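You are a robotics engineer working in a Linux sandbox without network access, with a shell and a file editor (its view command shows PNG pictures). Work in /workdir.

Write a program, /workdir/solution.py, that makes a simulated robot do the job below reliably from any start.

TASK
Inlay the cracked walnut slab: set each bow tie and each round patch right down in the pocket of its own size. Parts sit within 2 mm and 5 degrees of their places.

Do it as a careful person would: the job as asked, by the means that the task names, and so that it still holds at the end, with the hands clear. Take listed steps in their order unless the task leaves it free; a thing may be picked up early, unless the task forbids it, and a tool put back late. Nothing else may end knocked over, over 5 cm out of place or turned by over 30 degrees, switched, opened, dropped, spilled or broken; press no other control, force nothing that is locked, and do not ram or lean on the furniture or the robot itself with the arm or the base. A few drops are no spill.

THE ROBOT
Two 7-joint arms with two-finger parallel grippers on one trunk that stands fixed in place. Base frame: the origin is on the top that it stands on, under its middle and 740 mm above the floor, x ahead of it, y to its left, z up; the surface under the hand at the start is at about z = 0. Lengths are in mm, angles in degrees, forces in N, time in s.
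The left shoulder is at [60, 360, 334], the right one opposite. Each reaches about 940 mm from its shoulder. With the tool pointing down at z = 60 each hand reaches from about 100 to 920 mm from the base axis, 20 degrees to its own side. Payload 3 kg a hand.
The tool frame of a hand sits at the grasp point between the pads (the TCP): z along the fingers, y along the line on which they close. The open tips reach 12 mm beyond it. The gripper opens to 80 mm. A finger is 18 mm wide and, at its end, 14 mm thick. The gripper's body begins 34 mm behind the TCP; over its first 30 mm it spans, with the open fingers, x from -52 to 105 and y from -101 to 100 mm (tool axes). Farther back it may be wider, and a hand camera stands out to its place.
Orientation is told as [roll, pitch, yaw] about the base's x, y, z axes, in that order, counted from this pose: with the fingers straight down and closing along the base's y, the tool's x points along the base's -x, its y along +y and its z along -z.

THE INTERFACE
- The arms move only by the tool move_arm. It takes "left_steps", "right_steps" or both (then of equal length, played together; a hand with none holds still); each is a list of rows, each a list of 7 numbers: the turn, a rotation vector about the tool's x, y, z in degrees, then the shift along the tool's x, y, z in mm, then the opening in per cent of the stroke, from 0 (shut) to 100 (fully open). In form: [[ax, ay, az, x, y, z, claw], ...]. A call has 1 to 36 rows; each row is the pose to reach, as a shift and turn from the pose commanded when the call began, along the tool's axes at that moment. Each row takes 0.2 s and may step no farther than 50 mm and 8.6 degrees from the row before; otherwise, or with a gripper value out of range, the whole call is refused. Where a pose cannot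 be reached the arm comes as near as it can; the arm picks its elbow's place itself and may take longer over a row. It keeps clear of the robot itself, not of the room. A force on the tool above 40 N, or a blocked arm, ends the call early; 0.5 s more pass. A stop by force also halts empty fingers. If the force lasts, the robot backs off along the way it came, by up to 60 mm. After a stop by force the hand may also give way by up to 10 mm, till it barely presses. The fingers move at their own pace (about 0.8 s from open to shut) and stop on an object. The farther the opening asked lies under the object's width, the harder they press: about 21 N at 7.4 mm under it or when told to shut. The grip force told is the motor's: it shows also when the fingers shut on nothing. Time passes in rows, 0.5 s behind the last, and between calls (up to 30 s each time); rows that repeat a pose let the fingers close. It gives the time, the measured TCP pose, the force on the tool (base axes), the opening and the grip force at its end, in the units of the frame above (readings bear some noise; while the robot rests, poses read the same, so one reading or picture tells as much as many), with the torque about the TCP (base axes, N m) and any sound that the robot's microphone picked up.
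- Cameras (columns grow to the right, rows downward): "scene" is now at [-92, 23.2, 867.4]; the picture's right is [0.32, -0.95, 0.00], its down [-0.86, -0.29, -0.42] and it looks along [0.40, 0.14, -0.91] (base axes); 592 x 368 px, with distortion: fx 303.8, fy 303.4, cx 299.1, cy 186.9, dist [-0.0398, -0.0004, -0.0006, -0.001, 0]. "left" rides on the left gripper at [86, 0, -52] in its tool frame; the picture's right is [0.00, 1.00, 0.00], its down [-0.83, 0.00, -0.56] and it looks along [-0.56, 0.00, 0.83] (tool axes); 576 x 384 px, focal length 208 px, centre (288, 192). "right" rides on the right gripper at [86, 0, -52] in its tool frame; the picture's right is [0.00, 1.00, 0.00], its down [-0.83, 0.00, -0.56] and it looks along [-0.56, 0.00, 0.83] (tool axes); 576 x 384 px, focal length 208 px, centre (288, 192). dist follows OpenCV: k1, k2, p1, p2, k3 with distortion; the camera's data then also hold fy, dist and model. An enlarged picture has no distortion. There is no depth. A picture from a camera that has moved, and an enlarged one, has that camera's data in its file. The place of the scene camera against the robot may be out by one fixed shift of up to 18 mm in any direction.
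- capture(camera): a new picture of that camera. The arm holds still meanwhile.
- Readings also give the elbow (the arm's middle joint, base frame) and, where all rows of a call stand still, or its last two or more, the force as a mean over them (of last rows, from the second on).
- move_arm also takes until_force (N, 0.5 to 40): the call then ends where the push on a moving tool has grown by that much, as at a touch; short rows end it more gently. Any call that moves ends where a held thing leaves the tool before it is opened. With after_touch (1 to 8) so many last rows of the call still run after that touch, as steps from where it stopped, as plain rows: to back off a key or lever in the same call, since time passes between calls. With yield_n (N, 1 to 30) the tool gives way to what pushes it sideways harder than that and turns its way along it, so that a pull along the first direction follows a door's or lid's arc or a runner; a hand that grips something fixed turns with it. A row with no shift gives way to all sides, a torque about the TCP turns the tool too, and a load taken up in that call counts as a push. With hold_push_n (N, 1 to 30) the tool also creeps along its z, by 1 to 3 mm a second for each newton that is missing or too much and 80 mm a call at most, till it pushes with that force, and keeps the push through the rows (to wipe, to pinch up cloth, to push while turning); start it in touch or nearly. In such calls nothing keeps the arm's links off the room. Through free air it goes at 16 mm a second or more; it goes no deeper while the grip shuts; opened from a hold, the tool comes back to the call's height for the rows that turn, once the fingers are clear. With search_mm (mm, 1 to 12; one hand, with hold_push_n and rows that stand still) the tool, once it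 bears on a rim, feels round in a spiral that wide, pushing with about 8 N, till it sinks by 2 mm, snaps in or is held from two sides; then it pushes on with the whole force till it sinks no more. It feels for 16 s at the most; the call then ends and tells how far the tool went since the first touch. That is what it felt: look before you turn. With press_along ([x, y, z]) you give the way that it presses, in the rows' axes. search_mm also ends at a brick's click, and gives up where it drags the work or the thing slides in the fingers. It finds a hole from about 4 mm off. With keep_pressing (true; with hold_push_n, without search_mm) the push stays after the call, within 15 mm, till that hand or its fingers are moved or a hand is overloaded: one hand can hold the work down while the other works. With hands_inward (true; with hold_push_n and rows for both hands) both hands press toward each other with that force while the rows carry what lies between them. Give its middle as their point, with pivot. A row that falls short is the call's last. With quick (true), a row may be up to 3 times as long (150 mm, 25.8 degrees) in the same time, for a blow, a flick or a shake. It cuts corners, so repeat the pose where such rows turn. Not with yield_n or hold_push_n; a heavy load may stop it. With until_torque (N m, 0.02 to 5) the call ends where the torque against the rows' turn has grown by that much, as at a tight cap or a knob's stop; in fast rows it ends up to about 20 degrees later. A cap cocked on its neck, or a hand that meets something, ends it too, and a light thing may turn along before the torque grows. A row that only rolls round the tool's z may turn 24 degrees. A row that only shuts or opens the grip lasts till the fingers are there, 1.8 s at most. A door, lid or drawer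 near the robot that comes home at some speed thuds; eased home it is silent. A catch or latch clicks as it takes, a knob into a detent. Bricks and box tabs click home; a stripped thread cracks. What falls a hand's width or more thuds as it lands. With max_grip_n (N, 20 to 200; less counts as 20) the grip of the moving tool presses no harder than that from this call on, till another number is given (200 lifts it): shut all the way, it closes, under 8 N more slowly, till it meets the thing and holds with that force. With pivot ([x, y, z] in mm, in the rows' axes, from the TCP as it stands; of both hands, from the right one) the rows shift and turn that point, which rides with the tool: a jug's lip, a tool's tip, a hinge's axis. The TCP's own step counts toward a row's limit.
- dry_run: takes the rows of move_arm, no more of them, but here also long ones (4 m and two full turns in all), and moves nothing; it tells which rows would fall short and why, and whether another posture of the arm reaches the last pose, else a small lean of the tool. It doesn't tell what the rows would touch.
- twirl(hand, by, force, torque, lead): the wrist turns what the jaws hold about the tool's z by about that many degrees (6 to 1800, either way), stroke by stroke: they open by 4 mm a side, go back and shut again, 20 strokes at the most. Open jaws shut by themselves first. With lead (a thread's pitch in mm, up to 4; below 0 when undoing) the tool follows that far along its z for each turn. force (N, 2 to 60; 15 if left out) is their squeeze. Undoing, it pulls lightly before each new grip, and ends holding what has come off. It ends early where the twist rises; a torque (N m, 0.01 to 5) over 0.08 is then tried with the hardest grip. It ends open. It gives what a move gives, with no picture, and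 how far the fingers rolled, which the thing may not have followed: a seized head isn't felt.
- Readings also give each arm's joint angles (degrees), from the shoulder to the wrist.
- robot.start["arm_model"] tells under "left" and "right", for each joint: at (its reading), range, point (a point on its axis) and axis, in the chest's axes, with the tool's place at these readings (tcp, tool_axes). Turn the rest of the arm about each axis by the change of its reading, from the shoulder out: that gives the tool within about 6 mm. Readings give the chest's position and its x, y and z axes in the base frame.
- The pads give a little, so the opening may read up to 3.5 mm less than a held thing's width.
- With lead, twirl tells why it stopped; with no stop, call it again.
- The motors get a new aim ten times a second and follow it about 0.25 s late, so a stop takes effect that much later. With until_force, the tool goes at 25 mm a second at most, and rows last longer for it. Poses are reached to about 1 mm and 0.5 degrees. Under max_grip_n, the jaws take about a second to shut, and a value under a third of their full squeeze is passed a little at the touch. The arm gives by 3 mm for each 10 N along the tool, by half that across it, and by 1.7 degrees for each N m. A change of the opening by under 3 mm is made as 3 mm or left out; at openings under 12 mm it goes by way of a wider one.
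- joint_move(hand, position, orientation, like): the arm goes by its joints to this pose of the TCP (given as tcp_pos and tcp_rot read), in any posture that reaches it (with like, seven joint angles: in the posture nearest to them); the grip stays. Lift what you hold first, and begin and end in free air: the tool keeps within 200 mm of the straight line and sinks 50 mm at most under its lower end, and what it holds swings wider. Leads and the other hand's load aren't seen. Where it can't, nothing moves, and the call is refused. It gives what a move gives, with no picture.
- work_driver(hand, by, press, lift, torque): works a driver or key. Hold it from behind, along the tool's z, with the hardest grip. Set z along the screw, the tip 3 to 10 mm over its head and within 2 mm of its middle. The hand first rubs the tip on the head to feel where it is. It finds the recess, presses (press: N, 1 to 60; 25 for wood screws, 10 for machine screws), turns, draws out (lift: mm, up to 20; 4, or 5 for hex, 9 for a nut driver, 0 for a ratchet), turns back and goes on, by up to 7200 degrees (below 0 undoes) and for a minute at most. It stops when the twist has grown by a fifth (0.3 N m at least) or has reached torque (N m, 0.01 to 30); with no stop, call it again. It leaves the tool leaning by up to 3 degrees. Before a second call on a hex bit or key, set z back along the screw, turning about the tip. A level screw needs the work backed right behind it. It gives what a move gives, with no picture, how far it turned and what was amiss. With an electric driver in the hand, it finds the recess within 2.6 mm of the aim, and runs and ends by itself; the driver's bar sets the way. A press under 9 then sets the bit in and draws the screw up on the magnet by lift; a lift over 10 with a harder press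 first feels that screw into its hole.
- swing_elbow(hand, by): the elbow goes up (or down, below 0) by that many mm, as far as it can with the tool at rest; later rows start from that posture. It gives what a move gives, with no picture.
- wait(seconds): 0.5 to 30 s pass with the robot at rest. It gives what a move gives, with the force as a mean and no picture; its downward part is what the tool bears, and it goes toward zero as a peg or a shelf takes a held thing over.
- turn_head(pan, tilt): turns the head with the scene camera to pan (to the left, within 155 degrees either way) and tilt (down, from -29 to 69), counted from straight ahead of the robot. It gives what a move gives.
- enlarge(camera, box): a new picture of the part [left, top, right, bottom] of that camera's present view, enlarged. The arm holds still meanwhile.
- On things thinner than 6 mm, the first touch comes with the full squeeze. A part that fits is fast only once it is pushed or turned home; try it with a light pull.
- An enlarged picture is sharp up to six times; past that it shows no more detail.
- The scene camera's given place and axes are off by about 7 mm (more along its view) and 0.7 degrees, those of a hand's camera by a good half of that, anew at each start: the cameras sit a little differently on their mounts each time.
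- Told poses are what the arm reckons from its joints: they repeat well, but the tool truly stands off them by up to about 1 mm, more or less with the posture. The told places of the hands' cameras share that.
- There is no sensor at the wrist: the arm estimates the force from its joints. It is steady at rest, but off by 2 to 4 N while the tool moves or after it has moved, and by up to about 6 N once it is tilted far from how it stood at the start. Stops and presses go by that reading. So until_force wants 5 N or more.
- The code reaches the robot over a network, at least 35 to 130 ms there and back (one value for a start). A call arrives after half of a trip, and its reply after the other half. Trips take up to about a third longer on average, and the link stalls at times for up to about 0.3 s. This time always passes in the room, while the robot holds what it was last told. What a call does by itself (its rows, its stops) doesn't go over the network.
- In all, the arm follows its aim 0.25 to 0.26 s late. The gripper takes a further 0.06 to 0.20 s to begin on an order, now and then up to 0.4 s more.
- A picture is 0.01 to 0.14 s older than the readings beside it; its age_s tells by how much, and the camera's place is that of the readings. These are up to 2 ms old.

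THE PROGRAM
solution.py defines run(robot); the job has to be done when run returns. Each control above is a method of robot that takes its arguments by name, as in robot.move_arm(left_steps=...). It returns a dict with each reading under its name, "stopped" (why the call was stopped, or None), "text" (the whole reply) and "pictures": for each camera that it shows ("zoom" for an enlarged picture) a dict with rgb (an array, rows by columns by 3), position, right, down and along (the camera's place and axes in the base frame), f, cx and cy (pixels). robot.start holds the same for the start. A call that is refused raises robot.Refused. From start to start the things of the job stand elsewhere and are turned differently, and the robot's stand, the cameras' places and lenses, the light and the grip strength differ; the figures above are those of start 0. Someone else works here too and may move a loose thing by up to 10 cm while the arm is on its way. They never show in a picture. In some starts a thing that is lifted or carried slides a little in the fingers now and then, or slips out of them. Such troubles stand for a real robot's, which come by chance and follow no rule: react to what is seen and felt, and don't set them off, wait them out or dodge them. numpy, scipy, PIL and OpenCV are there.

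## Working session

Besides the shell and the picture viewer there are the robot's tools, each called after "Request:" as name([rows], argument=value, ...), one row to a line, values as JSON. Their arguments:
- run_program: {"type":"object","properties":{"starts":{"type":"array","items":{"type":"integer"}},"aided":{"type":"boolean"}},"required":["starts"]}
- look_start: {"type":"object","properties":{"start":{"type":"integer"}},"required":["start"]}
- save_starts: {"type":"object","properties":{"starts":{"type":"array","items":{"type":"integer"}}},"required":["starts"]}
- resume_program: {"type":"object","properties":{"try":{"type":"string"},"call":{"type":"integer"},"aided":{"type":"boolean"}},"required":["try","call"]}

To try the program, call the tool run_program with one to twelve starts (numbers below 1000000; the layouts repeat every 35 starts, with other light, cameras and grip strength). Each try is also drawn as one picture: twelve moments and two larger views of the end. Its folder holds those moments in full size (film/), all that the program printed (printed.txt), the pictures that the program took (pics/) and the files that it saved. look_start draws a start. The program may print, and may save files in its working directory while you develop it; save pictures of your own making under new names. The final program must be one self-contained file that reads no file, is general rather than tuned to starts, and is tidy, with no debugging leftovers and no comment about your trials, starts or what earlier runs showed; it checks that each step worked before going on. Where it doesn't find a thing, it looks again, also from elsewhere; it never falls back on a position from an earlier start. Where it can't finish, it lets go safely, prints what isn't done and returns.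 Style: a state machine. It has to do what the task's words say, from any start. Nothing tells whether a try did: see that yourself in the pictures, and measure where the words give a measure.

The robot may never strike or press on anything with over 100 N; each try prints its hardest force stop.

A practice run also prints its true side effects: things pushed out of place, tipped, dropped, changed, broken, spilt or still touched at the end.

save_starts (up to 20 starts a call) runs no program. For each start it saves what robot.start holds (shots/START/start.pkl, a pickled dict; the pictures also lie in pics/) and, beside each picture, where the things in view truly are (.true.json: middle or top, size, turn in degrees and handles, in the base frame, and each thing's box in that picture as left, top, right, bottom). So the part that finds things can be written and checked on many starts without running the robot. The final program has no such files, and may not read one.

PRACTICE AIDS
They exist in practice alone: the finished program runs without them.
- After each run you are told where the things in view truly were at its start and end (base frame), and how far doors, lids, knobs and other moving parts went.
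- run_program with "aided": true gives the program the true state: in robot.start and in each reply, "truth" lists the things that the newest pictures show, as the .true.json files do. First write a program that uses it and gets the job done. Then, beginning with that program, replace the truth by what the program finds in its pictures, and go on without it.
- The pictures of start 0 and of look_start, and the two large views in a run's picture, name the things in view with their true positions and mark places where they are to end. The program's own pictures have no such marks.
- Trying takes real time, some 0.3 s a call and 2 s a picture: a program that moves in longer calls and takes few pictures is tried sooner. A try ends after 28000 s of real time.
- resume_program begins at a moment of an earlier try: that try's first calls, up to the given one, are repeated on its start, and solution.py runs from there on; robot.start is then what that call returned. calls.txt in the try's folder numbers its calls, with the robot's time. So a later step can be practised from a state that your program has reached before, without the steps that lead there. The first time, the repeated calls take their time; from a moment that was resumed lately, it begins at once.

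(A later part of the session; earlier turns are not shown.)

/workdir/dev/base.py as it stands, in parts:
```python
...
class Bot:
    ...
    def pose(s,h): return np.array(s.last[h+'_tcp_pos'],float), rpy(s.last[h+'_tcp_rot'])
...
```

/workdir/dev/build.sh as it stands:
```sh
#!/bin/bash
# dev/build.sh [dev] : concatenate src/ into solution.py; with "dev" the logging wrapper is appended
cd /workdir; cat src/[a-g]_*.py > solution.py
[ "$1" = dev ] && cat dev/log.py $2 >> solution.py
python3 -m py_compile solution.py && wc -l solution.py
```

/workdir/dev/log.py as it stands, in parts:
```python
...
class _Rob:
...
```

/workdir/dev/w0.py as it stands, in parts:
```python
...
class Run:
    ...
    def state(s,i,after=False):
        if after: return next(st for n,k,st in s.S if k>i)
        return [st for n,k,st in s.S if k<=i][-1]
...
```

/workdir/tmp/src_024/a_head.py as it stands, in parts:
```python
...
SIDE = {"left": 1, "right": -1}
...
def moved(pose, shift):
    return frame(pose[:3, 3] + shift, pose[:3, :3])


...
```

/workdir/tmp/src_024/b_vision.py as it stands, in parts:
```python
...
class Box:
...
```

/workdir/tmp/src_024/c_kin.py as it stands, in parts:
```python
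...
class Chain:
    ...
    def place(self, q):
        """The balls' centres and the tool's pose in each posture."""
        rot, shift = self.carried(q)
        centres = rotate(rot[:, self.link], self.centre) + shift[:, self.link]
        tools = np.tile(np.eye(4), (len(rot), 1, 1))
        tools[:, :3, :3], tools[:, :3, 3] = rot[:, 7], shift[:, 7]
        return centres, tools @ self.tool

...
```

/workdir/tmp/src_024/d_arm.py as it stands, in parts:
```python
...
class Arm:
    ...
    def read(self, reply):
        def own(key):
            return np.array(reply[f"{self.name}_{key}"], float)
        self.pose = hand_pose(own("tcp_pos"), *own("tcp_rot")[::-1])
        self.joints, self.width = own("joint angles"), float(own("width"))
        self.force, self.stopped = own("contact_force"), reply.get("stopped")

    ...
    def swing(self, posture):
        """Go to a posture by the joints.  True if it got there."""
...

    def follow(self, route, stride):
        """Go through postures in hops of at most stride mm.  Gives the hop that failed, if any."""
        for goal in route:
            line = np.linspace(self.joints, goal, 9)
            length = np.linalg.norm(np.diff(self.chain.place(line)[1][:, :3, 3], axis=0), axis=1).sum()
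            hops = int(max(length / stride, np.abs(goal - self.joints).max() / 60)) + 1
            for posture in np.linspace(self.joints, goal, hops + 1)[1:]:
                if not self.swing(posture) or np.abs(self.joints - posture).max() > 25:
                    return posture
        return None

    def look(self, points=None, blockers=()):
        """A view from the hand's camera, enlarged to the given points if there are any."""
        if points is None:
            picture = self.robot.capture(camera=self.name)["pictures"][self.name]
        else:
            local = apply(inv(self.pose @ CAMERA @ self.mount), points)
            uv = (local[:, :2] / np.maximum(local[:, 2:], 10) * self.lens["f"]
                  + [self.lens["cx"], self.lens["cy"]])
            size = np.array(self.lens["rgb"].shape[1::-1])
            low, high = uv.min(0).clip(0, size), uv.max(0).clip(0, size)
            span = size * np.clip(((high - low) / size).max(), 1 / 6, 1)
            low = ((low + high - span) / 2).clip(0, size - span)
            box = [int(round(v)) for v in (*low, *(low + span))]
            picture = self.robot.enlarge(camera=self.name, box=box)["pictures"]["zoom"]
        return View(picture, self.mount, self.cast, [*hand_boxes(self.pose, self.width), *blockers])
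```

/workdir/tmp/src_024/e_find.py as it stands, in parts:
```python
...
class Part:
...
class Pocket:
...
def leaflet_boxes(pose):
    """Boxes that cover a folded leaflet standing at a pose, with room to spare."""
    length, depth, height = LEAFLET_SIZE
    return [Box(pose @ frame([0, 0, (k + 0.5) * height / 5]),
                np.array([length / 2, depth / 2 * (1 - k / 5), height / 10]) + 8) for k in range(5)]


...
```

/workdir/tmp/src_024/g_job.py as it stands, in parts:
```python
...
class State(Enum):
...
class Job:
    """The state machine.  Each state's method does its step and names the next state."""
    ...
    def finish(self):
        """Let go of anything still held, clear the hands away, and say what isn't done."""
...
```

```bash
cd /workdir; sed -n '343,352p' runs/024_start39/log.txt | cut -c1-330; echo; sed -n '493,500p' runs/024_start41/log.txt | cut -c1-330; echo; sed -n '686,724p' runs/024_start42/log.txt | cut -c1-200; echo; sed -n '283,303p' runs/024_start68/log.txt | cut -c1-200
```

```text
#238 t354.8 move_ l  [145.9, -234.2, 59.7] [0.1, -15.0, -92.9] F [1.1, -0.1, 1.6] w 29.9 q [74, 32, 7, 125, -1, 8, -12] 
#239 enlarge left pic45
  fit fit_part [ 146.7 -245.    11. ] 87.2 seen 1.0 agree 1.0 scale 1.002
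== PICK ('tie', 60)
#240 t356.1 move_ l {'until_force': 10} [147.5, -238.5, 44.1] [0.1, -15.0, -92.9] F [1.3, 0.4, 0.0] w 29.9 q [75, 35, 6, 123, -2, 7, -12] 
#241 t357.4 move_ l {'until_force': 10} [146.9, -242.6, 28.0] [0.1, -14.9, -92.9] F [-0.3, 1.2, 0.9] w 29.9 q [75, 38, 6, 122, -2, 6, -12] ["left hand out of reach, approached as far as the arm can: row 2 (row 2: the arm would meet the robot's body; s"]
#242 t358.3 move_ l  [146.8, -233.5, 59.8] [-0.4, -15.2, -92.8] F [0.7, -0.5, 1.2] w 29.9 q [73, 32, 8, 125, -1, 8, -12] 
60 mm bow tie: the fingers don't get round it
== CHOOSE ('tie', 60)
  way left [146.7, -245.0, 20.4, 87.2] tilt 30 cost 116 w 13.6 29.6 taker left

#338 t476.0 move_ l  [149.9, -238.5, 58.5] [0.0, -22.0, -89.8] F [0.0, 1.2, 1.2] w 46.0 q [73, 34, 8, 128, -2, -2, -9] 
#339 enlarge left pic62
  fit fit_part [ 148.8 -255.    10.8] 0.0 seen 1.0 agree 1.0 scale 1.001
== PICK ('round', 30)
#340 t477.4 move_ l {'until_force': 10} [148.6, -245.7, 43.0] [0.0, -22.0, -90.3] F [0.0, 1.4, 3.1] w 46.0 q [73, 36, 7, 125, -3, -3, -9] 
#341 t478.8 move_ l {'until_force': 10} [148.3, -253.4, 23.9] [0.0, -22.0, -89.7] F [0.6, 0.3, 3.7] w 46.0 q [75, 40, 6, 122, -2, -4, -9] ["left hand out of reach, approached as far as the arm can: row 2 (row 2: the arm would meet the robot's body; s"]
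#342 t479.7 move_ l  [149.2, -238.8, 58.0] [0.0, -22.0, -90.3] F [0.0, 0.7, 1.7] w 46.0 q [72, 34, 8, 127, -3, -2, -9] 
30 mm round patch: the fingers don't get round it

#465 t637.6 move_ l  [253.2, 291.2, 23.9] [0.0, -0.1, -150.0] F [-0.2, -0.7, 1.0] w 18.7 q [28, 17, 6, 161, 142, -3, 102] 
#466 t638.8 move_ l  [253.2, 291.6, 65.8] [-0.2, 0.2, -150.1] F [-0.2, -0.9, -1.6] w 18.7 q [-7, 10, 38, 162, 147, -12, 93] 
#467 enlarge left pic77
  fit measure_in_hand [253.1 292.1  52.7] -0.1 seen 0.49 agree 1.0 scale 1.0
  inhand [ 0.1 -0.4 13.1] [ 0.004  0.    -1.   ]
== CARRY ('round', 20)
#468 t640.5 joint l  [288.6, 241.4, 87.5] [-0.5, 0.5, -150.1] F [0.8, 0.2, 0.0] w 18.7 q [-7, 13, 43, 152, 152, -21, 92] 
#469 t641.5 joint l  [313.0, 187.2, 115.7] [-0.2, 0.3, -150.0] F [0.7, -0.3, 0.0] w 18.7 q [-5, 16, 46, 142, 156, -29, 92] 
#470 t643.2 joint l  [394.2, 132.0, 107.7] [1.2, 14.6, 153.2] F [-0.5, 0.3, -1.0] w 18.6 q [7, 18, 39, 138, 133, -19, 59] 
#471 t644.7 joint l  [446.4, 47.0, 114.2] [-16.1, 20.7, 91.3] F [0.4, -0.1, -0.2] w 18.6 q [18, 20, 31, 134, 107, -9, 30] 
#472 joint_move REFUSED it found no way there; nothing moved
#473 t646.0 wait r {'seconds': 0.6} [490.0, -619.9, 430.2] [0.1, 0.1, -30.0] F [0.1, 0.9, 3.4] w 0.0 q [-30, -11, -1, 116, 0, 75, -1] 
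#474 t647.4 joint l  [422.4, -8.1, 136.7] [-16.7, 20.8, 90.6] F [0.7, -1.2, 0.2] w 18.7 q [18, 23, 39, 128, 115, -17, 26] 
#475 t648.4 joint l  [386.2, -56.4, 164.1] [-16.0, 20.8, 91.0] F [1.2, -1.2, 0.1] w 18.6 q [17, 26, 49, 123, 117, -26, 27] 
#476 joint_move REFUSED it found no way there; nothing moved
#477 t649.7 wait r {'seconds': 0.6} [490.0, -619.9, 430.1] [0.1, 0.1, -30.0] F [-2.0, 1.2, 3.6] w 0.0 q [-30, -11, -1, 116, 0, 75, -1] 
#478 t651.2 joint l  [385.5, -55.4, 193.8] [-16.0, 20.8, 91.0] F [0.8, -2.0, -1.2] w 18.6 q [10, 25, 56, 120, 123, -29, 20] 
#479 t653.8 joint l  [431.5, -126.4, 200.8] [-38.5, -7.2, 20.8] F [1.4, -1.0, -0.3] w 18.6 q [23, 23, 42, 121, 94, -13, -24] 
#480 joint_move REFUSED it found no way there; nothing moved
#481 t655.0 wait r {'seconds': 0.6} [490.0, -619.9, 430.1] [0.1, 0.1, -30.0] F [-2.6, 0.9, 3.2] w 0.0 q [-30, -11, -1, 116, 0, 75, -1] 
#482 t656.8 joint l  [431.2, -126.7, 230.9] [-38.6, -7.5, 20.3] F [0.3, -1.9, -1.0] w 18.6 q [8, 29, 59, 115, 108, -22, -45] 
#483 joint_move REFUSED it found no way there; nothing moved
#484 t658.0 wait r {'seconds': 0.6} [490.1, -619.9, 430.1] [0.1, 0.1, -30.0] F [-2.6, 0.9, 3.2] w 0.0 q [-30, -11, -1, 116, 0, 75, -1] 
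20 mm round patch: no way to the pocket
== CARRY ('round', 20)
#485 t659.5 joint l  [431.5, -126.5, 260.9] [-38.6, -7.5, 20.4] F [0.9, -1.0, 0.1] w 18.6 q [2, 31, 68, 111, 113, -28, -53] 
#486 joint_move REFUSED it found no way there; nothing moved
#487 t660.8 wait r {'seconds': 0.6} [490.0, -619.9, 430.1] [0.1, 0.1, -30.0] F [-2.6, 1.0, 3.3] w 0.0 q [-30, -11, -1, 116, 0, 75, -1] 
#488 t662.2 joint l  [431.5, -127.4, 290.8] [-38.6, -7.5, 20.3] F [0.4, -0.7, -1.4] w 18.6 q [0, 31, 70, 107, 121, -31, -61] 
#489 t663.8 joint l  [452.7, -195.5, 271.4] [-31.8, -39.1, -20.4] F [0.2, -1.4, 0.2] w 18.7 q [15, 31, 54, 106, 101, -17, -87] 
#490 joint_move REFUSED it found no way there; nothing moved
#491 t665.0 wait r {'seconds': 0.6} [490.0, -619.9, 430.1] [0.1, 0.1, -30.0] F [-1.2, 1.6, 3.8] w 0.0 q [-30, -11, -1, 116, 0, 75, -1] 
#492 t666.5 joint l  [452.2, -195.7, 301.1] [-31.6, -39.2, -20.5] F [-0.2, -0.7, -0.6] w 18.6 q [9, 35, 64, 101, 109, -24, -100] 
#493 t667.9 joint l  [444.8, -253.8, 277.6] [4.1, -53.7, -77.1] F [1.3, -0.9, 1.1] w 18.7 q [20, 35, 53, 103, 84, -12, -112] 
#494 t669.1 joint l  [399.9, -300.0, 245.3] [36.7, -39.4, -134.6] F [0.9, -0.5, 0.5] w 18.7 q [33, 34, 39, 104, 67, 1, -130] 
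#495 t670.6 joint l  [340.6, -313.8, 197.4] [38.0, -15.3, -170.8] F [0.6, -2.1, 1.7] w 18.7 q [45, 34, 26, 106, 43, 13, -142] 
#496 t672.0 joint l  [294.5, -287.2, 140.8] [22.8, 0.8, 154.9] F [0.1, -1.4, 0.0] w 18.7 q [54, 34, 16, 107, 18, 25, -155] 
#497 t673.2 joint l  [287.6, -229.6, 99.8] [0.2, 0.0, 120.3] F [0.4, -1.3, 0.1] w 18.7 q [68, 33, 1, 109, 0, 38, -171] 
== AIM ('round', 20)

#208 t297.7 move_ l  [387.8, 466.2, 66.2] [-0.2, 0.0, -82.3] F [-2.6, 2.1, -5.3] w 14.8 q [-18, 6, 0, 165, 0, 9, -100] 
#209 enlarge left pic37
  fit measure_in_hand [388.9 466.9  53.1] -82.3 seen 0.62 agree 0.89 scale 1.0
  inhand [ 0.6  1.2 13.1] [-0.003  0.    -1.   ]
== CARRY ('tie', 72)
#210 t300.0 joint l  [428.9, 421.9, 91.4] [0.6, 0.7, -41.3] F [-2.2, 3.4, -1.5] w 14.8 q [2, 3, -12, 161, -1, 16, -50] 
#211 t301.9 joint l  [460.2, 360.2, 119.8] [0.0, -0.1, -0.2] F [-4.4, 3.2, -2.8] w 14.8 q [9, 1, -9, 156, 0, 23, -1] 
#212 t303.2 joint l  [438.1, 299.4, 109.0] [0.1, -0.2, 3.3] F [-1.7, 2.8, -0.1] w 14.8 q [13, 1, -4, 159, 0, 20, 13] 
#213 t305.1 joint l  [406.7, 245.6, 100.0] [0.0, -0.2, 7.2] F [-2.4, 2.7, -3.9] w 14.8 q [18, 0, 0, 162, 0, 17, 26] 
#214 t306.2 wait r {'seconds': 0.6} [490.0, -620.0, 430.8] [-0.2, 0.0, -29.9] F [-0.4, 1.0, -0.6] w 0.0 q [-28, -11, -2, 116, -1, 75, -1] 
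72 mm bow tie: no way to the pocket
== CARRY ('tie', 72)
#215 t308.2 joint l  [406.7, 245.6, 99.9] [0.0, -0.2, 7.2] F [-2.4, 2.7, -3.8] w 14.8 q [18, 0, 0, 162, 0, 17, 26] 
#216 t309.4 wait r {'seconds': 0.6} [490.0, -620.0, 430.8] [-0.2, 0.0, -29.9] F [-0.2, 1.1, -0.4] w 0.0 q [-28, -11, -2, 116, -1, 75, -1] 
72 mm bow tie: no way to the pocket
== CARRY ('tie', 72)
#217 t312.3 joint l  [406.7, 159.8, 120.8] [-0.2, -0.1, -29.8] F [-1.6, 4.0, -2.9] w 14.8 q [23, 1, 7, 156, 0, 23, 0] 
#218 t313.5 wait r {'seconds': 0.6} [490.0, -620.1, 430.8] [-0.2, 0.0, -29.9] F [-0.2, 1.0, -0.5] w 0.0 q [-28, -11, -2, 116, -1, 75, -1] 
#219 t315.3 joint l  [406.6, 160.7, 199.9] [-0.2, -0.1, -29.7] F [-1.6, 1.4, -4.7] w 14.8 q [23, -13, 7, 155, 3, 38, -2] 
#220 t317.4 joint l  [359.9, 141.9, 122.2] [-14.4, 0.7, -77.3] F [-1.4, 2.2, 0.5] w 14.8 q [54, 0, -20, 154, 16, 38, -58] 
#221 t319.4 joint l  [354.3, 156.5, 88.1] [-13.3, -6.4, -122.5] F [-2.3, 1.1, 1.9] w 14.8 q [93, 10, -57, 154, 26, 37, -111] 
```

```bash
cd /workdir; cat dev/embed.py; echo ----; cat dev/x1.py; echo ----; grep -c TRACE runs/02[234]*/log.txt | grep -v ':0'; grep -n "slipped\|EXAMINE\|out of reach\|RECOVER" runs/023_start67/log.txt | head -20; cat dev/mc.py
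```

```text
"""embed.py RUN CALL [RUN CALL ...] -> tmp/states.py with the Job state at these calls"""
import sys,pickle,base64,re
out=[]
for d,c in zip(sys.argv[1::2],sys.argv[2::2]):
    L=open(f'/workdir/runs/{d}/log.txt').read().split('\n'); n=next(n for n,l in enumerate(L) if l.startswith(f'#{c} '))
    k=sum(l.startswith('== ') for l in L[:n]); S=pickle.load(open(f'/workdir/runs/{d}/state.pkl','rb'))
    out.append((float(re.search(r' t(\S+) ',L[n])[1]),S[k-1][2])); print(d,c,S[k-1][0],out[-1][0])
open('/workdir/tmp/states.py','w').write(f'\nimport base64 as _b\n_SAVED=_pk.loads(_b.b64decode({base64.b64encode(pickle.dumps(out))!r}))\n')
----

import glob as _g
def restore(robot):
    """Job as it stood in an earlier try, found by the time of the resumed moment."""
    t=robot.start['time_s']
    st=min(_SAVED,key=lambda s:abs(s[0]-t))[1]
    robot.start['pictures']={h:robot.capture(camera=h)['pictures'][h] for h in SIDE}
    print('model at',robot.start['arm_model']['left']['at'],robot.start['left_joint angles'])
    j=Job(robot); R=j.room
    for a in j.arms: a.mount,a.cast=st['mount'][a.name],st['cast'][a.name]
    R.slab=Box(st['slab'],np.array([235,133,19.5])); R.leaflet=leaflet_boxes(moved(st['leaflet'],[0,0,-26.5]))
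    R.pockets=[Pocket(*p) for p in st['pockets']]; R.parts=[Part(*p) for p in st['parts']]
    j.arm=min(j.arms,key=lambda a:a.pose[2,3]); j.in_hand=st['in_hand']; j.arm.opening=0
    j.pocket=min([p for p in R.pockets if not p.filled],key=lambda p:apart(p.pose,j.arm.pose)); j.part=Part(j.pocket.kind,np.eye(4))
    j.way=Reach(j.arm,None,None,None,0,Hold(0,None,j.pocket.kind[1]))
    return j
def twist(arm,centre,force,angles):
    rows=[]
    for a in angles:
        c=inv(arm.pose)@upright(centre,a)@frame(-centre)@arm.pose
        rows.append(np.r_[turn_of(c[:3,:3]),c[:3,3]])
    arm.play(rows,hold_push_n=force,press_along=(-arm.pose[2,:3]).tolist())
def run(robot):
    robot=_Rob(robot); j=restore(robot); arm=j.arm; above=arm.pose; _VERB[0]=1
    offs=[(0,0),(.6,0),(-.6,0),(0,.6),(0,-.6),(1,0),(-1,0),(0,1),(0,-1),(1.4,0),(-1.4,0),(0,1.4),(1.9,0),(-1.9,0)]
    for off in offs:
        for again in range(3):
            if j.aim() is not State.INSERT: print('RES lost'); return
            lean0=np.degrees(np.arcsin(j.in_hand[0,2]))
            o=off if not again else (0,0)
            goal=moved(j.goal,o[0]*unit(j.goal[:3,0]*[1,1,0])+o[1]*unit(j.goal[:3,1]*[1,1,0]))
            arm.go(moved(goal,30*UP)); arm.go(moved(goal,18*UP)); arm.go(moved(goal,-3*UP),4,until_force=7)
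            h0=arm.pose[2,3]-goal[2,3]; e0=(inv(j.goal)@arm.pose)[:2,3]
            twist(arm,(arm.pose@j.in_hand)[:3,3],8,[4,8,4,0,-4,-8,-4,0]*2)
            h1=arm.pose[2,3]-goal[2,3]; e1=(inv(j.goal)@arm.pose)[:2,3]; F=arm.force
            arm.go(moved(arm.pose,25*UP),8); arm.go(above); j.measure_in_hand()
            print('RES',o,'touch',e0.round(1),round(h0,1),'end',e1.round(1),round(h1,1),'F',F,'lean',round(lean0,1),round(np.degrees(np.arcsin(j.in_hand[0,2])),1),'z',j.in_hand[2,3].round(1))
            if h1<4: break
        else: return
----
625:20 mm round patch: slipped out of the fingers
626:== RECOVER ('round', 20)
634:== EXAMINE ('round', 20)
680:20 mm round patch: slipped out of the fingers
681:== RECOVER ('round', 20)
704:== RECOVER ('round', 20)
713:== EXAMINE ('round', 20)
757:20 mm round patch: slipped out of the fingers
758:== RECOVER ('round', 20)
816:20 mm round patch: out of reach
844:20 mm round patch: out of reach
877:20 mm round patch: out of reach
exec(open('/workdir/dev/p1.py').read().split("if __name__")[0])
exec(open('/workdir/src/g_job.py').read())
from multiprocessing import Pool
def pts(kind,pose):
    P=np.vstack([ (p[i]+(p[(i+1)%len(p)]-p[i])*t) for p in layers(kind,[(0,0)]) for i in range(len(p)) for t in ([0] if kind[0]=='round' else np.linspace(0,1,12))])
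    return apply(pose,np.vstack([P+[0,0,z] for z in (-10.5,-5,0,5,10.5)]))
def case(seed):
    rng=np.random.default_rng(seed); s=int(rng.integers(35)); room,_=world(s); room.parts=[]
    class R: start=pickle.load(open(f'/workdir/shots/{s}/start.pkl','rb'))
    J=Job(R); J.room=room; J.arms=room.arms; J.arm=room.arms[0]
    for a in room.arms: a.joints=a.parked
    k=int(rng.integers(2,13)); 
    for p in room.pockets[:k]: p.filled=True
    J.pocket=room.pockets[k]; kind=J.pocket.kind; half=half_size(kind)
    side=rng.random()<0.5; where=rng.choice(['slab','slab','edge','top'])
    c=room.slab.pose[:2,3]
    for _ in range(20000):
        ax=turn([0,0,rng.uniform(0,360)])@(turn([90,0,0]) if side else np.eye(3)); h=half[1] if side else half[2]
        if where=='edge':
            xy=c+rng.uniform(-1,1,2)*[190,290]; pose=frame([*xy,h],ax); P=pts(kind,pose)
            d=min(b.distance(P).min() for b in [room.slab]+room.bases); 
            if 0<d<8 and min(b.distance(P).min() for b in room.leaflet)>-8 and xy[0]>100: break
        elif where=='slab':
            xy=c+rng.uniform(-1,1,2)*[110,225]; pose=frame([*xy,39+h],ax); P=pts(kind,pose)
            if 0<min(p.box.distance(P).min() for p in room.seated())<3: break
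        else:
            q=room.seated()[rng.integers(k)]; tilt=rng.choice([0,1]) if kind[0]=='tie' else 0
            pose=frame([*(q.pose[:2,3]+rng.uniform(-8,8,2)),50+h],ax)
            if tilt:
                side=False; ax=turn([0,0,rng.uniform(0,360)])@turn([0,rng.uniform(10,25),0]); pose=frame([*(q.pose[:2,3]+rng.uniform(-40,40,2)),0],ax)
                pose[2,3]=39-pts(kind,pose)[:,2].min(); P=pts(kind,pose)
                if not 0<min(p.box.distance(P).min() for p in room.seated())<1.5: continue
            break
    else: return None
    part=Part(kind,settled(kind,pose),True); room.parts=[part]; t=time.time()
    way,taker=J.plan([part]); ok='none'
    if way:
        ok='ok'
        if room.route(way.arm,way.posture,hand_balls(80)) is None: ok='noroute'
    return seed,where,'side' if side else 'flat',kind,ok,round(way.cost) if way else 0,(pose[:2,3]-c).round().tolist(),round(yaw_of(pose)),c.tolist(),round(time.time()-t,1)
if __name__=='__main__':
    with Pool(2) as p: O=[o for o in p.map(case,eval(sys.argv[1]),1) if o]
    from collections import Counter
    C=Counter((o[1],o[2],o[3][0],o[4]) for o in O)
    for k in sorted({k[:3] for k in C}): print(k,{r:C[k+(r,)] for r in('ok','none','noroute') if C[k+(r,)]})
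    for o in O:
        if o[4]!='ok': print(*o)
    print('max time',max(o[-1] for o in O))
```

```bash
cd /workdir; sed -n '612,770p' runs/023_start67/log.txt | grep -v "^#[0-9]* t[0-9.]* joint" | cut -c1-190
```

```text
#416 t581.8 move_ l {'until_force': 10} [468.0, 240.9, 23.9] [0.2, 0.0, 0.0] F [0.3, 0.4, 1.3] w 36.0 q [16, 22, 0, 149, -2, 9, 18] 
#417 t583.2 move_ l  [467.8, 241.0, 23.4] [0.2, 0.0, 0.0] F [0.3, 0.2, 1.4] w 19.2 q [16, 22, 0, 149, -2, 9, 18] 
#418 t585.2 move_ l  [468.5, 239.9, 65.8] [0.2, 0.0, -0.1] F [0.8, 1.1, -0.3] w 19.2 q [16, 14, 1, 151, -1, 16, 17] 
#419 enlarge left pic70
  fit measure_in_hand [468.3 240.   53.7] -0.1 seen 0.49 agree 1.0 scale 1.0
  inhand [ 0.2  0.  12.1] [ 0.006  0.004 -1.   ]
== CARRY ('round', 20)
#425 t594.2 wait r {'seconds': 0.6} [490.1, -619.9, 430.0] [-0.2, 0.2, -29.8] F [-0.3, 0.3, 0.4] w 0.0 q [-29, -10, -2, 116, -1, 75, -1] 
20 mm round patch: slipped out of the fingers
== RECOVER ('round', 20)
#428 t600.3 move_ l  [394.1, -148.1, 280.2] [0.2, 29.9, -44.9] F [-1.4, -0.6, -0.6] w 80.0 q [55, 34, 0, 76, 5, 100, 10] 
#429 enlarge left pic71
  strays [('round', [384.0, -144.0, 50.0], 314)] leaflet [625.8, -192.2, 26.5, 88.0]
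  parts 1 [(20, [150.4, 226.3, 10.4, 0.0])]
== CHOOSE ('round', 20)
== EXAMINE ('round', 20)
#431 enlarge left pic72
#436 enlarge left pic73
#439 enlarge left pic74
#444 enlarge left pic75
  strays [] leaflet [625.8, -192.2, 26.5, 88.0]
  parts 2 [(20, [385.3, -147.6, 49.0, -148.8, 90]), (20, [150.4, 226.3, 10.4, 0.0])]
== CHOOSE ('round', 20)
  way right [150.4, 226.3, 24.3, -90.0] tilt 15 cost 351 w 20 36 taker None
  cpu 4.8
== APPROACH ('round', 20)
#455 t644.5 move_ r  [150.4, 215.5, 64.8] [-0.1, -15.0, 90.1] F [0.7, -0.1, 0.9] w 36.0 q [75, 29, 6, 129, -1, 7, -10] 
#456 enlarge right pic76
  fit fit_part [151.9 226.2  10.5] -0.0 seen 1.0 agree 1.0 scale 1.001
== PICK ('round', 20)
#457 t645.9 move_ r {'until_force': 10} [151.7, 219.6, 48.8] [-0.1, -14.9, 90.1] F [-0.4, -0.4, 1.9] w 36.0 q [75, 32, 5, 127, -1, 6, -10] 
#458 t647.5 move_ r {'until_force': 10} [151.4, 226.5, 25.0] [-0.1, -15.0, 90.1] F [-0.3, -0.9, 2.2] w 36.0 q [76, 36, 5, 125, -2, 4, -10] 
#459 t648.6 move_ r  [151.6, 226.3, 25.0] [0.4, -15.1, 90.0] F [-0.3, -0.8, 2.0] w 19.2 q [75, 37, 6, 125, -1, 4, -10] 
#460 t649.8 move_ r  [152.4, 215.0, 64.1] [-0.1, -15.0, 89.5] F [0.1, -0.4, 0.4] w 19.2 q [75, 30, 6, 129, -1, 7, -9] 
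#461 enlarge right pic77
  fit measure_in_hand [152.6 215.4  49.7] -0.6 seen 0.59 agree 1.0 scale 1.0
  inhand [ 3.3 -0.2 14. ] [-0.267 -0.011 -0.964]
== CARRY ('round', 20)
#463 t653.0 wait r {'seconds': 0.6} [250.3, 177.3, 76.7] [-5.7, -16.6, 90.0] F [-0.5, -1.4, 0.6] w 0.0 q [62, 27, 5, 133, -19, 3, -4] 
20 mm round patch: slipped out of the fingers
== RECOVER ('round', 20)
#466 t658.7 move_ r  [270.4, 196.6, 241.7] [0.1, 30.0, 45.2] F [-1.6, 0.1, 1.5] w 80.0 q [62, 31, 5, 86, 8, 91, 20] 
#467 enlarge right pic78
  strays [] leaflet [625.8, -192.2, 26.5, 88.0]
  parts 2 [(20, [385.3, -147.6, 49.0, -148.8, 90]), (20, [316.9, 179.4, 10.5, -0.0])]
== CHOOSE ('round', 20)
  way left [316.9, 179.4, 23.5, -30.0] tilt 0 cost 132 w 20 36 taker None
  cpu 4.6
== APPROACH ('round', 20)
#476 t680.5 move_ l  [317.1, 179.5, 65.0] [0.2, 0.0, 150.0] F [0.1, -0.9, 1.2] w 36.0 q [38, 4, -2, 170, 3, 6, -177] 
#477 enlarge left pic79
  fit fit_part [316.2 179.6  11. ] 0.0 seen 1.0 agree 0.29 scale 1.002
20 mm round patch: no longer where it was
== RECOVER ('round', 20)
#481 t688.7 move_ l  [335.7, 160.9, 241.1] [0.0, 30.0, -45.2] F [-0.3, -1.6, -1.1] w 80.0 q [39, -10, -2, 142, -4, 78, -5] 
#482 enlarge left pic80
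  strays [('round', [316.0, 179.0, 10.0], 532)] leaflet [625.8, -192.2, 26.5, 88.0]
  parts 1 [(20, [385.3, -147.6, 49.0, -148.8, 90])]
== CHOOSE ('round', 20)
== EXAMINE ('round', 20)
#484 enlarge left pic81
#488 enlarge left pic82
#498 enlarge right pic83
#503 enlarge right pic84
  strays [] leaflet [625.8, -192.2, 26.5, 88.0]
  parts 2 [(20, [385.3, -147.6, 49.0, -148.8, 90]), (20, [316.2, 179.3, 10.0, -177.4, 90])]
== CHOOSE ('round', 20)
  way right [320.7, 179.6, 20.0, 2.9] tilt 22 cost 131 w 20.0 36.0 taker left
  cpu 6.1
== APPROACH ('round', 20)
#505 t731.6 move_ r  [336.8, 180.1, 58.9] [-0.1, -22.1, -176.9] F [-0.3, 0.1, 0.7] w 36.0 q [62, 40, -4, 102, 26, 54, -142] 
#506 enlarge right pic85
  fit fit_part [316.9 179.3   9.9] 2.9 seen 1.0 agree 0.98 scale 1.001
== PICK ('round', 20)
#507 t733.0 move_ r {'until_force': 10} [330.5, 180.6, 43.2] [-0.1, -22.1, -177.4] F [-0.4, 0.4, 0.9] w 36.0 q [62, 41, -3, 102, 26, 52, -142] 
#508 t734.6 move_ r {'until_force': 10} [320.7, 179.6, 19.7] [0.2, -22.2, -177.1] F [-0.9, -0.4, 1.6] w 36.0 q [62, 43, -2, 103, 27, 50, -142] 
#509 t736.0 move_ r  [320.7, 179.5, 19.6] [0.2, -22.2, -177.1] F [-0.9, -0.4, 1.6] w 19.2 q [62, 43, -2, 103, 27, 50, -142] 
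#510 t737.1 move_ r  [338.2, 180.3, 59.3] [0.2, -22.2, -177.2] F [0.0, -0.8, 0.5] w 19.2 q [62, 40, -4, 102, 26, 55, -142] 
#511 enlarge right pic86
  fit measure_in_hand [334.5 180.4  49.6] 2.7 seen 0.53 agree 0.71 scale 1.0
  inhand [ 0.2 -0.3 10.4] [-0.927  0.001  0.375]
== SET_DOWN ('round', 20)
#514 t742.2 wait r {'seconds': 0.6} [372.6, 167.3, 52.4] [17.8, 14.7, 156.8] F [0.4, 0.4, 0.3] w 0.0 q [65, 43, -2, 96, -16, 59, -81] 
20 mm round patch: slipped out of the fingers
== RECOVER ('round', 20)
#517 t747.9 move_ r  [392.3, 182.3, 241.2] [-0.1, 30.0, 45.0] F [-0.1, 0.2, 0.7] w 79.6 q [56, 42, 1, 68, 5, 100, 11] 
#518 enlarge right pic87
  strays [] leaflet [625.8, -192.2, 26.5, 88.0]
  parts 2 [(20, [385.3, -147.6, 49.0, -148.8, 90]), (20, [363.9, 149.4, 10.4, -0.0])]
== CHOOSE ('round', 20)
  way left [363.9, 149.4, 23.4, 60.0] tilt 0 cost 94 w 20 36 taker None
  cpu 4.4
== APPROACH ('round', 20)
```

```bash
cd /workdir; python3 - <<'E'
import re
p='src/d_arm.py'; s=open(p).read()
old=s[s.index("    def follow(self"):s.index("    def look(self")]
new='''    def follow(self, route, stride):
        """Go through postures in hops of at most stride mm.  Gives the hop that failed, if any."""
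        for goal in route:
            path = self.chain.place(np.linspace(self.joints, goal, 9))[1][:, :3, 3]
            length = np.linalg.norm(np.diff(path, axis=0), axis=1).sum()
            hops = int(max(length / stride, np.abs(goal - self.joints).max() / 60)) + 1
            for posture in np.linspace(self.joints, goal, hops + 1)[1:]:
                if not self.swing(posture) or not self.stands_in(posture):
                    return posture
        return None

    def stands_in(self, posture):
        """Whether the links from the elbow on are where a posture has them."""
        here, there = self.chain.place([self.joints, posture])[0][:, self.chain.link >= 3]
        return np.linalg.norm(here - there, axis=1).max() < 45

'''
open(p,'w').write(s.replace(old,new))
E
cat > dev/x2.py <<'E'

def restore(robot):
    t=robot.start['time_s']
    st=min(_SAVED,key=lambda s:abs(s[0]-t))[1]
    robot.start['pictures']={h:robot.capture(camera=h)['pictures'][h] for h in SIDE}
    j=Job(robot); R=j.room
    for a in j.arms: a.mount,a.cast=st['mount'][a.name],st['cast'][a.name]
    R.slab=Box(st['slab'],np.array([235,133,19.5])); R.leaflet=leaflet_boxes(moved(st['leaflet'],[0,0,-26.5]))
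    R.pockets=[Pocket(*p) for p in st['pockets']]; R.parts=[Part(*p) for p in st['parts']]
    j.arm=min(j.arms,key=lambda a:a.pose[2,3]); j.arm.opening=0; j.surveys=1
    j.pocket=[p for p in R.pockets if not p.filled][0]; j.part=Part(j.pocket.kind,j.arm.pose@st['in_hand'])
    return j
def run(robot):
    robot=_Rob(robot); j=restore(robot); state=State.RECOVER
    try:
        while state is not State.FINISH: state=getattr(j,state.name.lower())()
        j.finish()
    finally: _pk.dump(_PICS,open('pics.pkl','wb')); _pk.dump(_STATE,open('state.pkl','wb'))
E
python3 dev/embed.py 023_start67 425; dev/build.sh dev "tmp/states.py dev/x2.py"; sed -n '420,430p' runs/023_start67/calls.txt | cut -c1-150
# how do the link positions differ in hops that arrived? (check of the 45 mm limit)
grep -h "joint" runs/024_start68/log.txt | wc -l
```

```text
023_start67 425 carry 594.2
2079 solution.py
420 587.0 s joint_move
421 588.3 s joint_move
422 589.8 s joint_move
423 591.3 s joint_move
424 593.0 s joint_move
425 594.2 s wait
426 596.5 s joint_move
427 598.5 s joint_move
428 600.3 s move_arm
429 600.4 s enlarge
430 602.0 s joint_move
210
```

Request:
resume_program(try="023_start67", call=425)

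```text
start 67: the program crashed; ended at 594 s after 2 calls; force stops 0; side effects: none; picture: runs/025_start67/film.png
truly, at the start (base frame, mm): maple bow tie middle [308.0, -471.0, 11.0], turned -84.0 degrees; maple bow tie middle [217.0, 190.0, 11.0], turned -96.0 degrees; maple bow tie middle [388.0, 187.0, 11.0], turned -81.0 degrees; maple bow tie middle [478.0, -477.0, 11.0], turned -112.0 degrees; maple bow tie middle [441.0, 164.0, 11.0], turned -91.0 degrees; maple bow tie middle [292.0, 183.0, 11.0], turned -92.0 degrees; maple bow tie middle [410.0, -460.0, 11.0], turned -80.0 degrees; round red patch middle [319.0, 243.0, 11.0], turned -88.0 degrees; round red patch middle [341.0, -567.0, 11.0], turned 44.0 degrees; round red patch middle [468.0, 241.0, 11.0], turned 75.0 degrees; round red patch middle [151.0, 227.0, 11.0], turned -87.0 degrees; leaflet middle [623.0, -189.0, 133.0], turned -92.0 degrees; cracked walnut slab middle [360.0, -140.0, 21.0], turned -90.0 degrees
truly, at the end (base frame, mm): maple bow tie middle [354.0, 57.0, 40.0], turned 4.0 degrees; maple bow tie middle [366.0, -2.0, 40.0], turned -8.0 degrees; maple bow tie middle [369.0, -59.0, 40.0], turned 7.0 degrees; maple bow tie middle [374.0, -112.0, 40.0], turned -5.0 degrees; maple bow tie middle [388.0, -218.0, 40.0], turned -12.0 degrees; maple bow tie middle [387.0, -167.0, 40.0], turned -170.0 degrees; maple bow tie middle [383.0, -268.0, 40.0], turned 8.0 degrees; maple bow tie middle [385.0, -317.0, 40.0], turned -15.0 degrees; round red patch middle [282.0, -10.0, 40.0], turned -58.0 degrees; round red patch middle [433.0, -276.0, 40.0], turned -62.0 degrees; round red patch middle [291.0, -190.0, 40.0], turned 73.0 degrees; round red patch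 middle [385.0, -148.0, 49.0], turned 105.0 degrees; round red patch middle [151.0, 227.0, 11.0], turned -87.0 degrees; cracked walnut slab middle [359.0, -140.0, 21.0], turned -90.0 degrees; leaflet middle [623.0, -189.0, 133.0], turned -92.0 degrees
Traceback (most recent call last):
  File "solution.py", line 2075, in run
    robot=_Rob(robot); j=restore(robot); state=State.RECOVER
                         ~~~~~~~^^^^^^^
  File "solution.py", line 2072, in restore
    j.pocket=[p for p in R.pockets if not p.filled][0]; j.part=Part(j.pocket.kind,j.arm.pose@st['in_hand'])
                                                                                  ~~~~~~~~~~^~~~~~~~~~~~~~
ValueError: matmul: Input operand 1 does not have enough dimensions (has 0, gufunc core with signature (n?,k),(k,m?)->(n?,m?) requires 1)
```

```bash
cd /workdir; sed -i "s/j.arm.pose@st\['in_hand'\]/j.arm.pose/" dev/x2.py; dev/build.sh dev "tmp/states.py dev/x2.py"
```

```text
2079 solution.py
```

Request:
resume_program(try="023_start67", call=425)

```text
start 67: the program ran to its end; ended at 835 s after 139 calls; force stops 0; side effects: none; picture: runs/026_start67/film.png
truly, at the start (base frame, mm): maple bow tie middle [308.0, -471.0, 11.0], turned -84.0 degrees; maple bow tie middle [217.0, 190.0, 11.0], turned -96.0 degrees; maple bow tie middle [388.0, 187.0, 11.0], turned -81.0 degrees; maple bow tie middle [478.0, -477.0, 11.0], turned -112.0 degrees; maple bow tie middle [441.0, 164.0, 11.0], turned -91.0 degrees; maple bow tie middle [292.0, 183.0, 11.0], turned -92.0 degrees; maple bow tie middle [410.0, -460.0, 11.0], turned -80.0 degrees; round red patch middle [319.0, 243.0, 11.0], turned -88.0 degrees; round red patch middle [341.0, -567.0, 11.0],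 turned 44.0 degrees; round red patch middle [468.0, 241.0, 11.0], turned 75.0 degrees; round red patch middle [151.0, 227.0, 11.0], turned -87.0 degrees; leaflet middle [623.0, -189.0, 133.0], turned -92.0 degrees; cracked walnut slab middle [360.0, -140.0, 21.0], turned -90.0 degrees
truly, at the end (base frame, mm): maple bow tie middle [354.0, 57.0, 40.0], turned 4.0 degrees; maple bow tie middle [366.0, -2.0, 40.0], turned -8.0 degrees; maple bow tie middle [369.0, -59.0, 40.0], turned 7.0 degrees; maple bow tie middle [374.0, -112.0, 40.0], turned -5.0 degrees; maple bow tie middle [388.0, -218.0, 40.0], turned -12.0 degrees; maple bow tie middle [387.0, -167.0, 40.0], turned -170.0 degrees; maple bow tie middle [383.0, -268.0, 40.0], turned 8.0 degrees; maple bow tie middle [385.0, -317.0, 40.0], turned -15.0 degrees; round red patch middle [282.0, -10.0, 40.0], turned -58.0 degrees; round red patch middle [433.0, -276.0, 40.0], turned -62.0 degrees; round red patch middle [291.0, -190.0, 40.0], turned 73.0 degrees; round red patch middle [385.0, -148.0, 49.0], turned 105.0 degrees; leaflet middle [623.0, -189.0, 133.0], turned -92.0 degrees; cracked walnut slab middle [359.0, -140.0, 21.0], turned -90.0 degrees
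```

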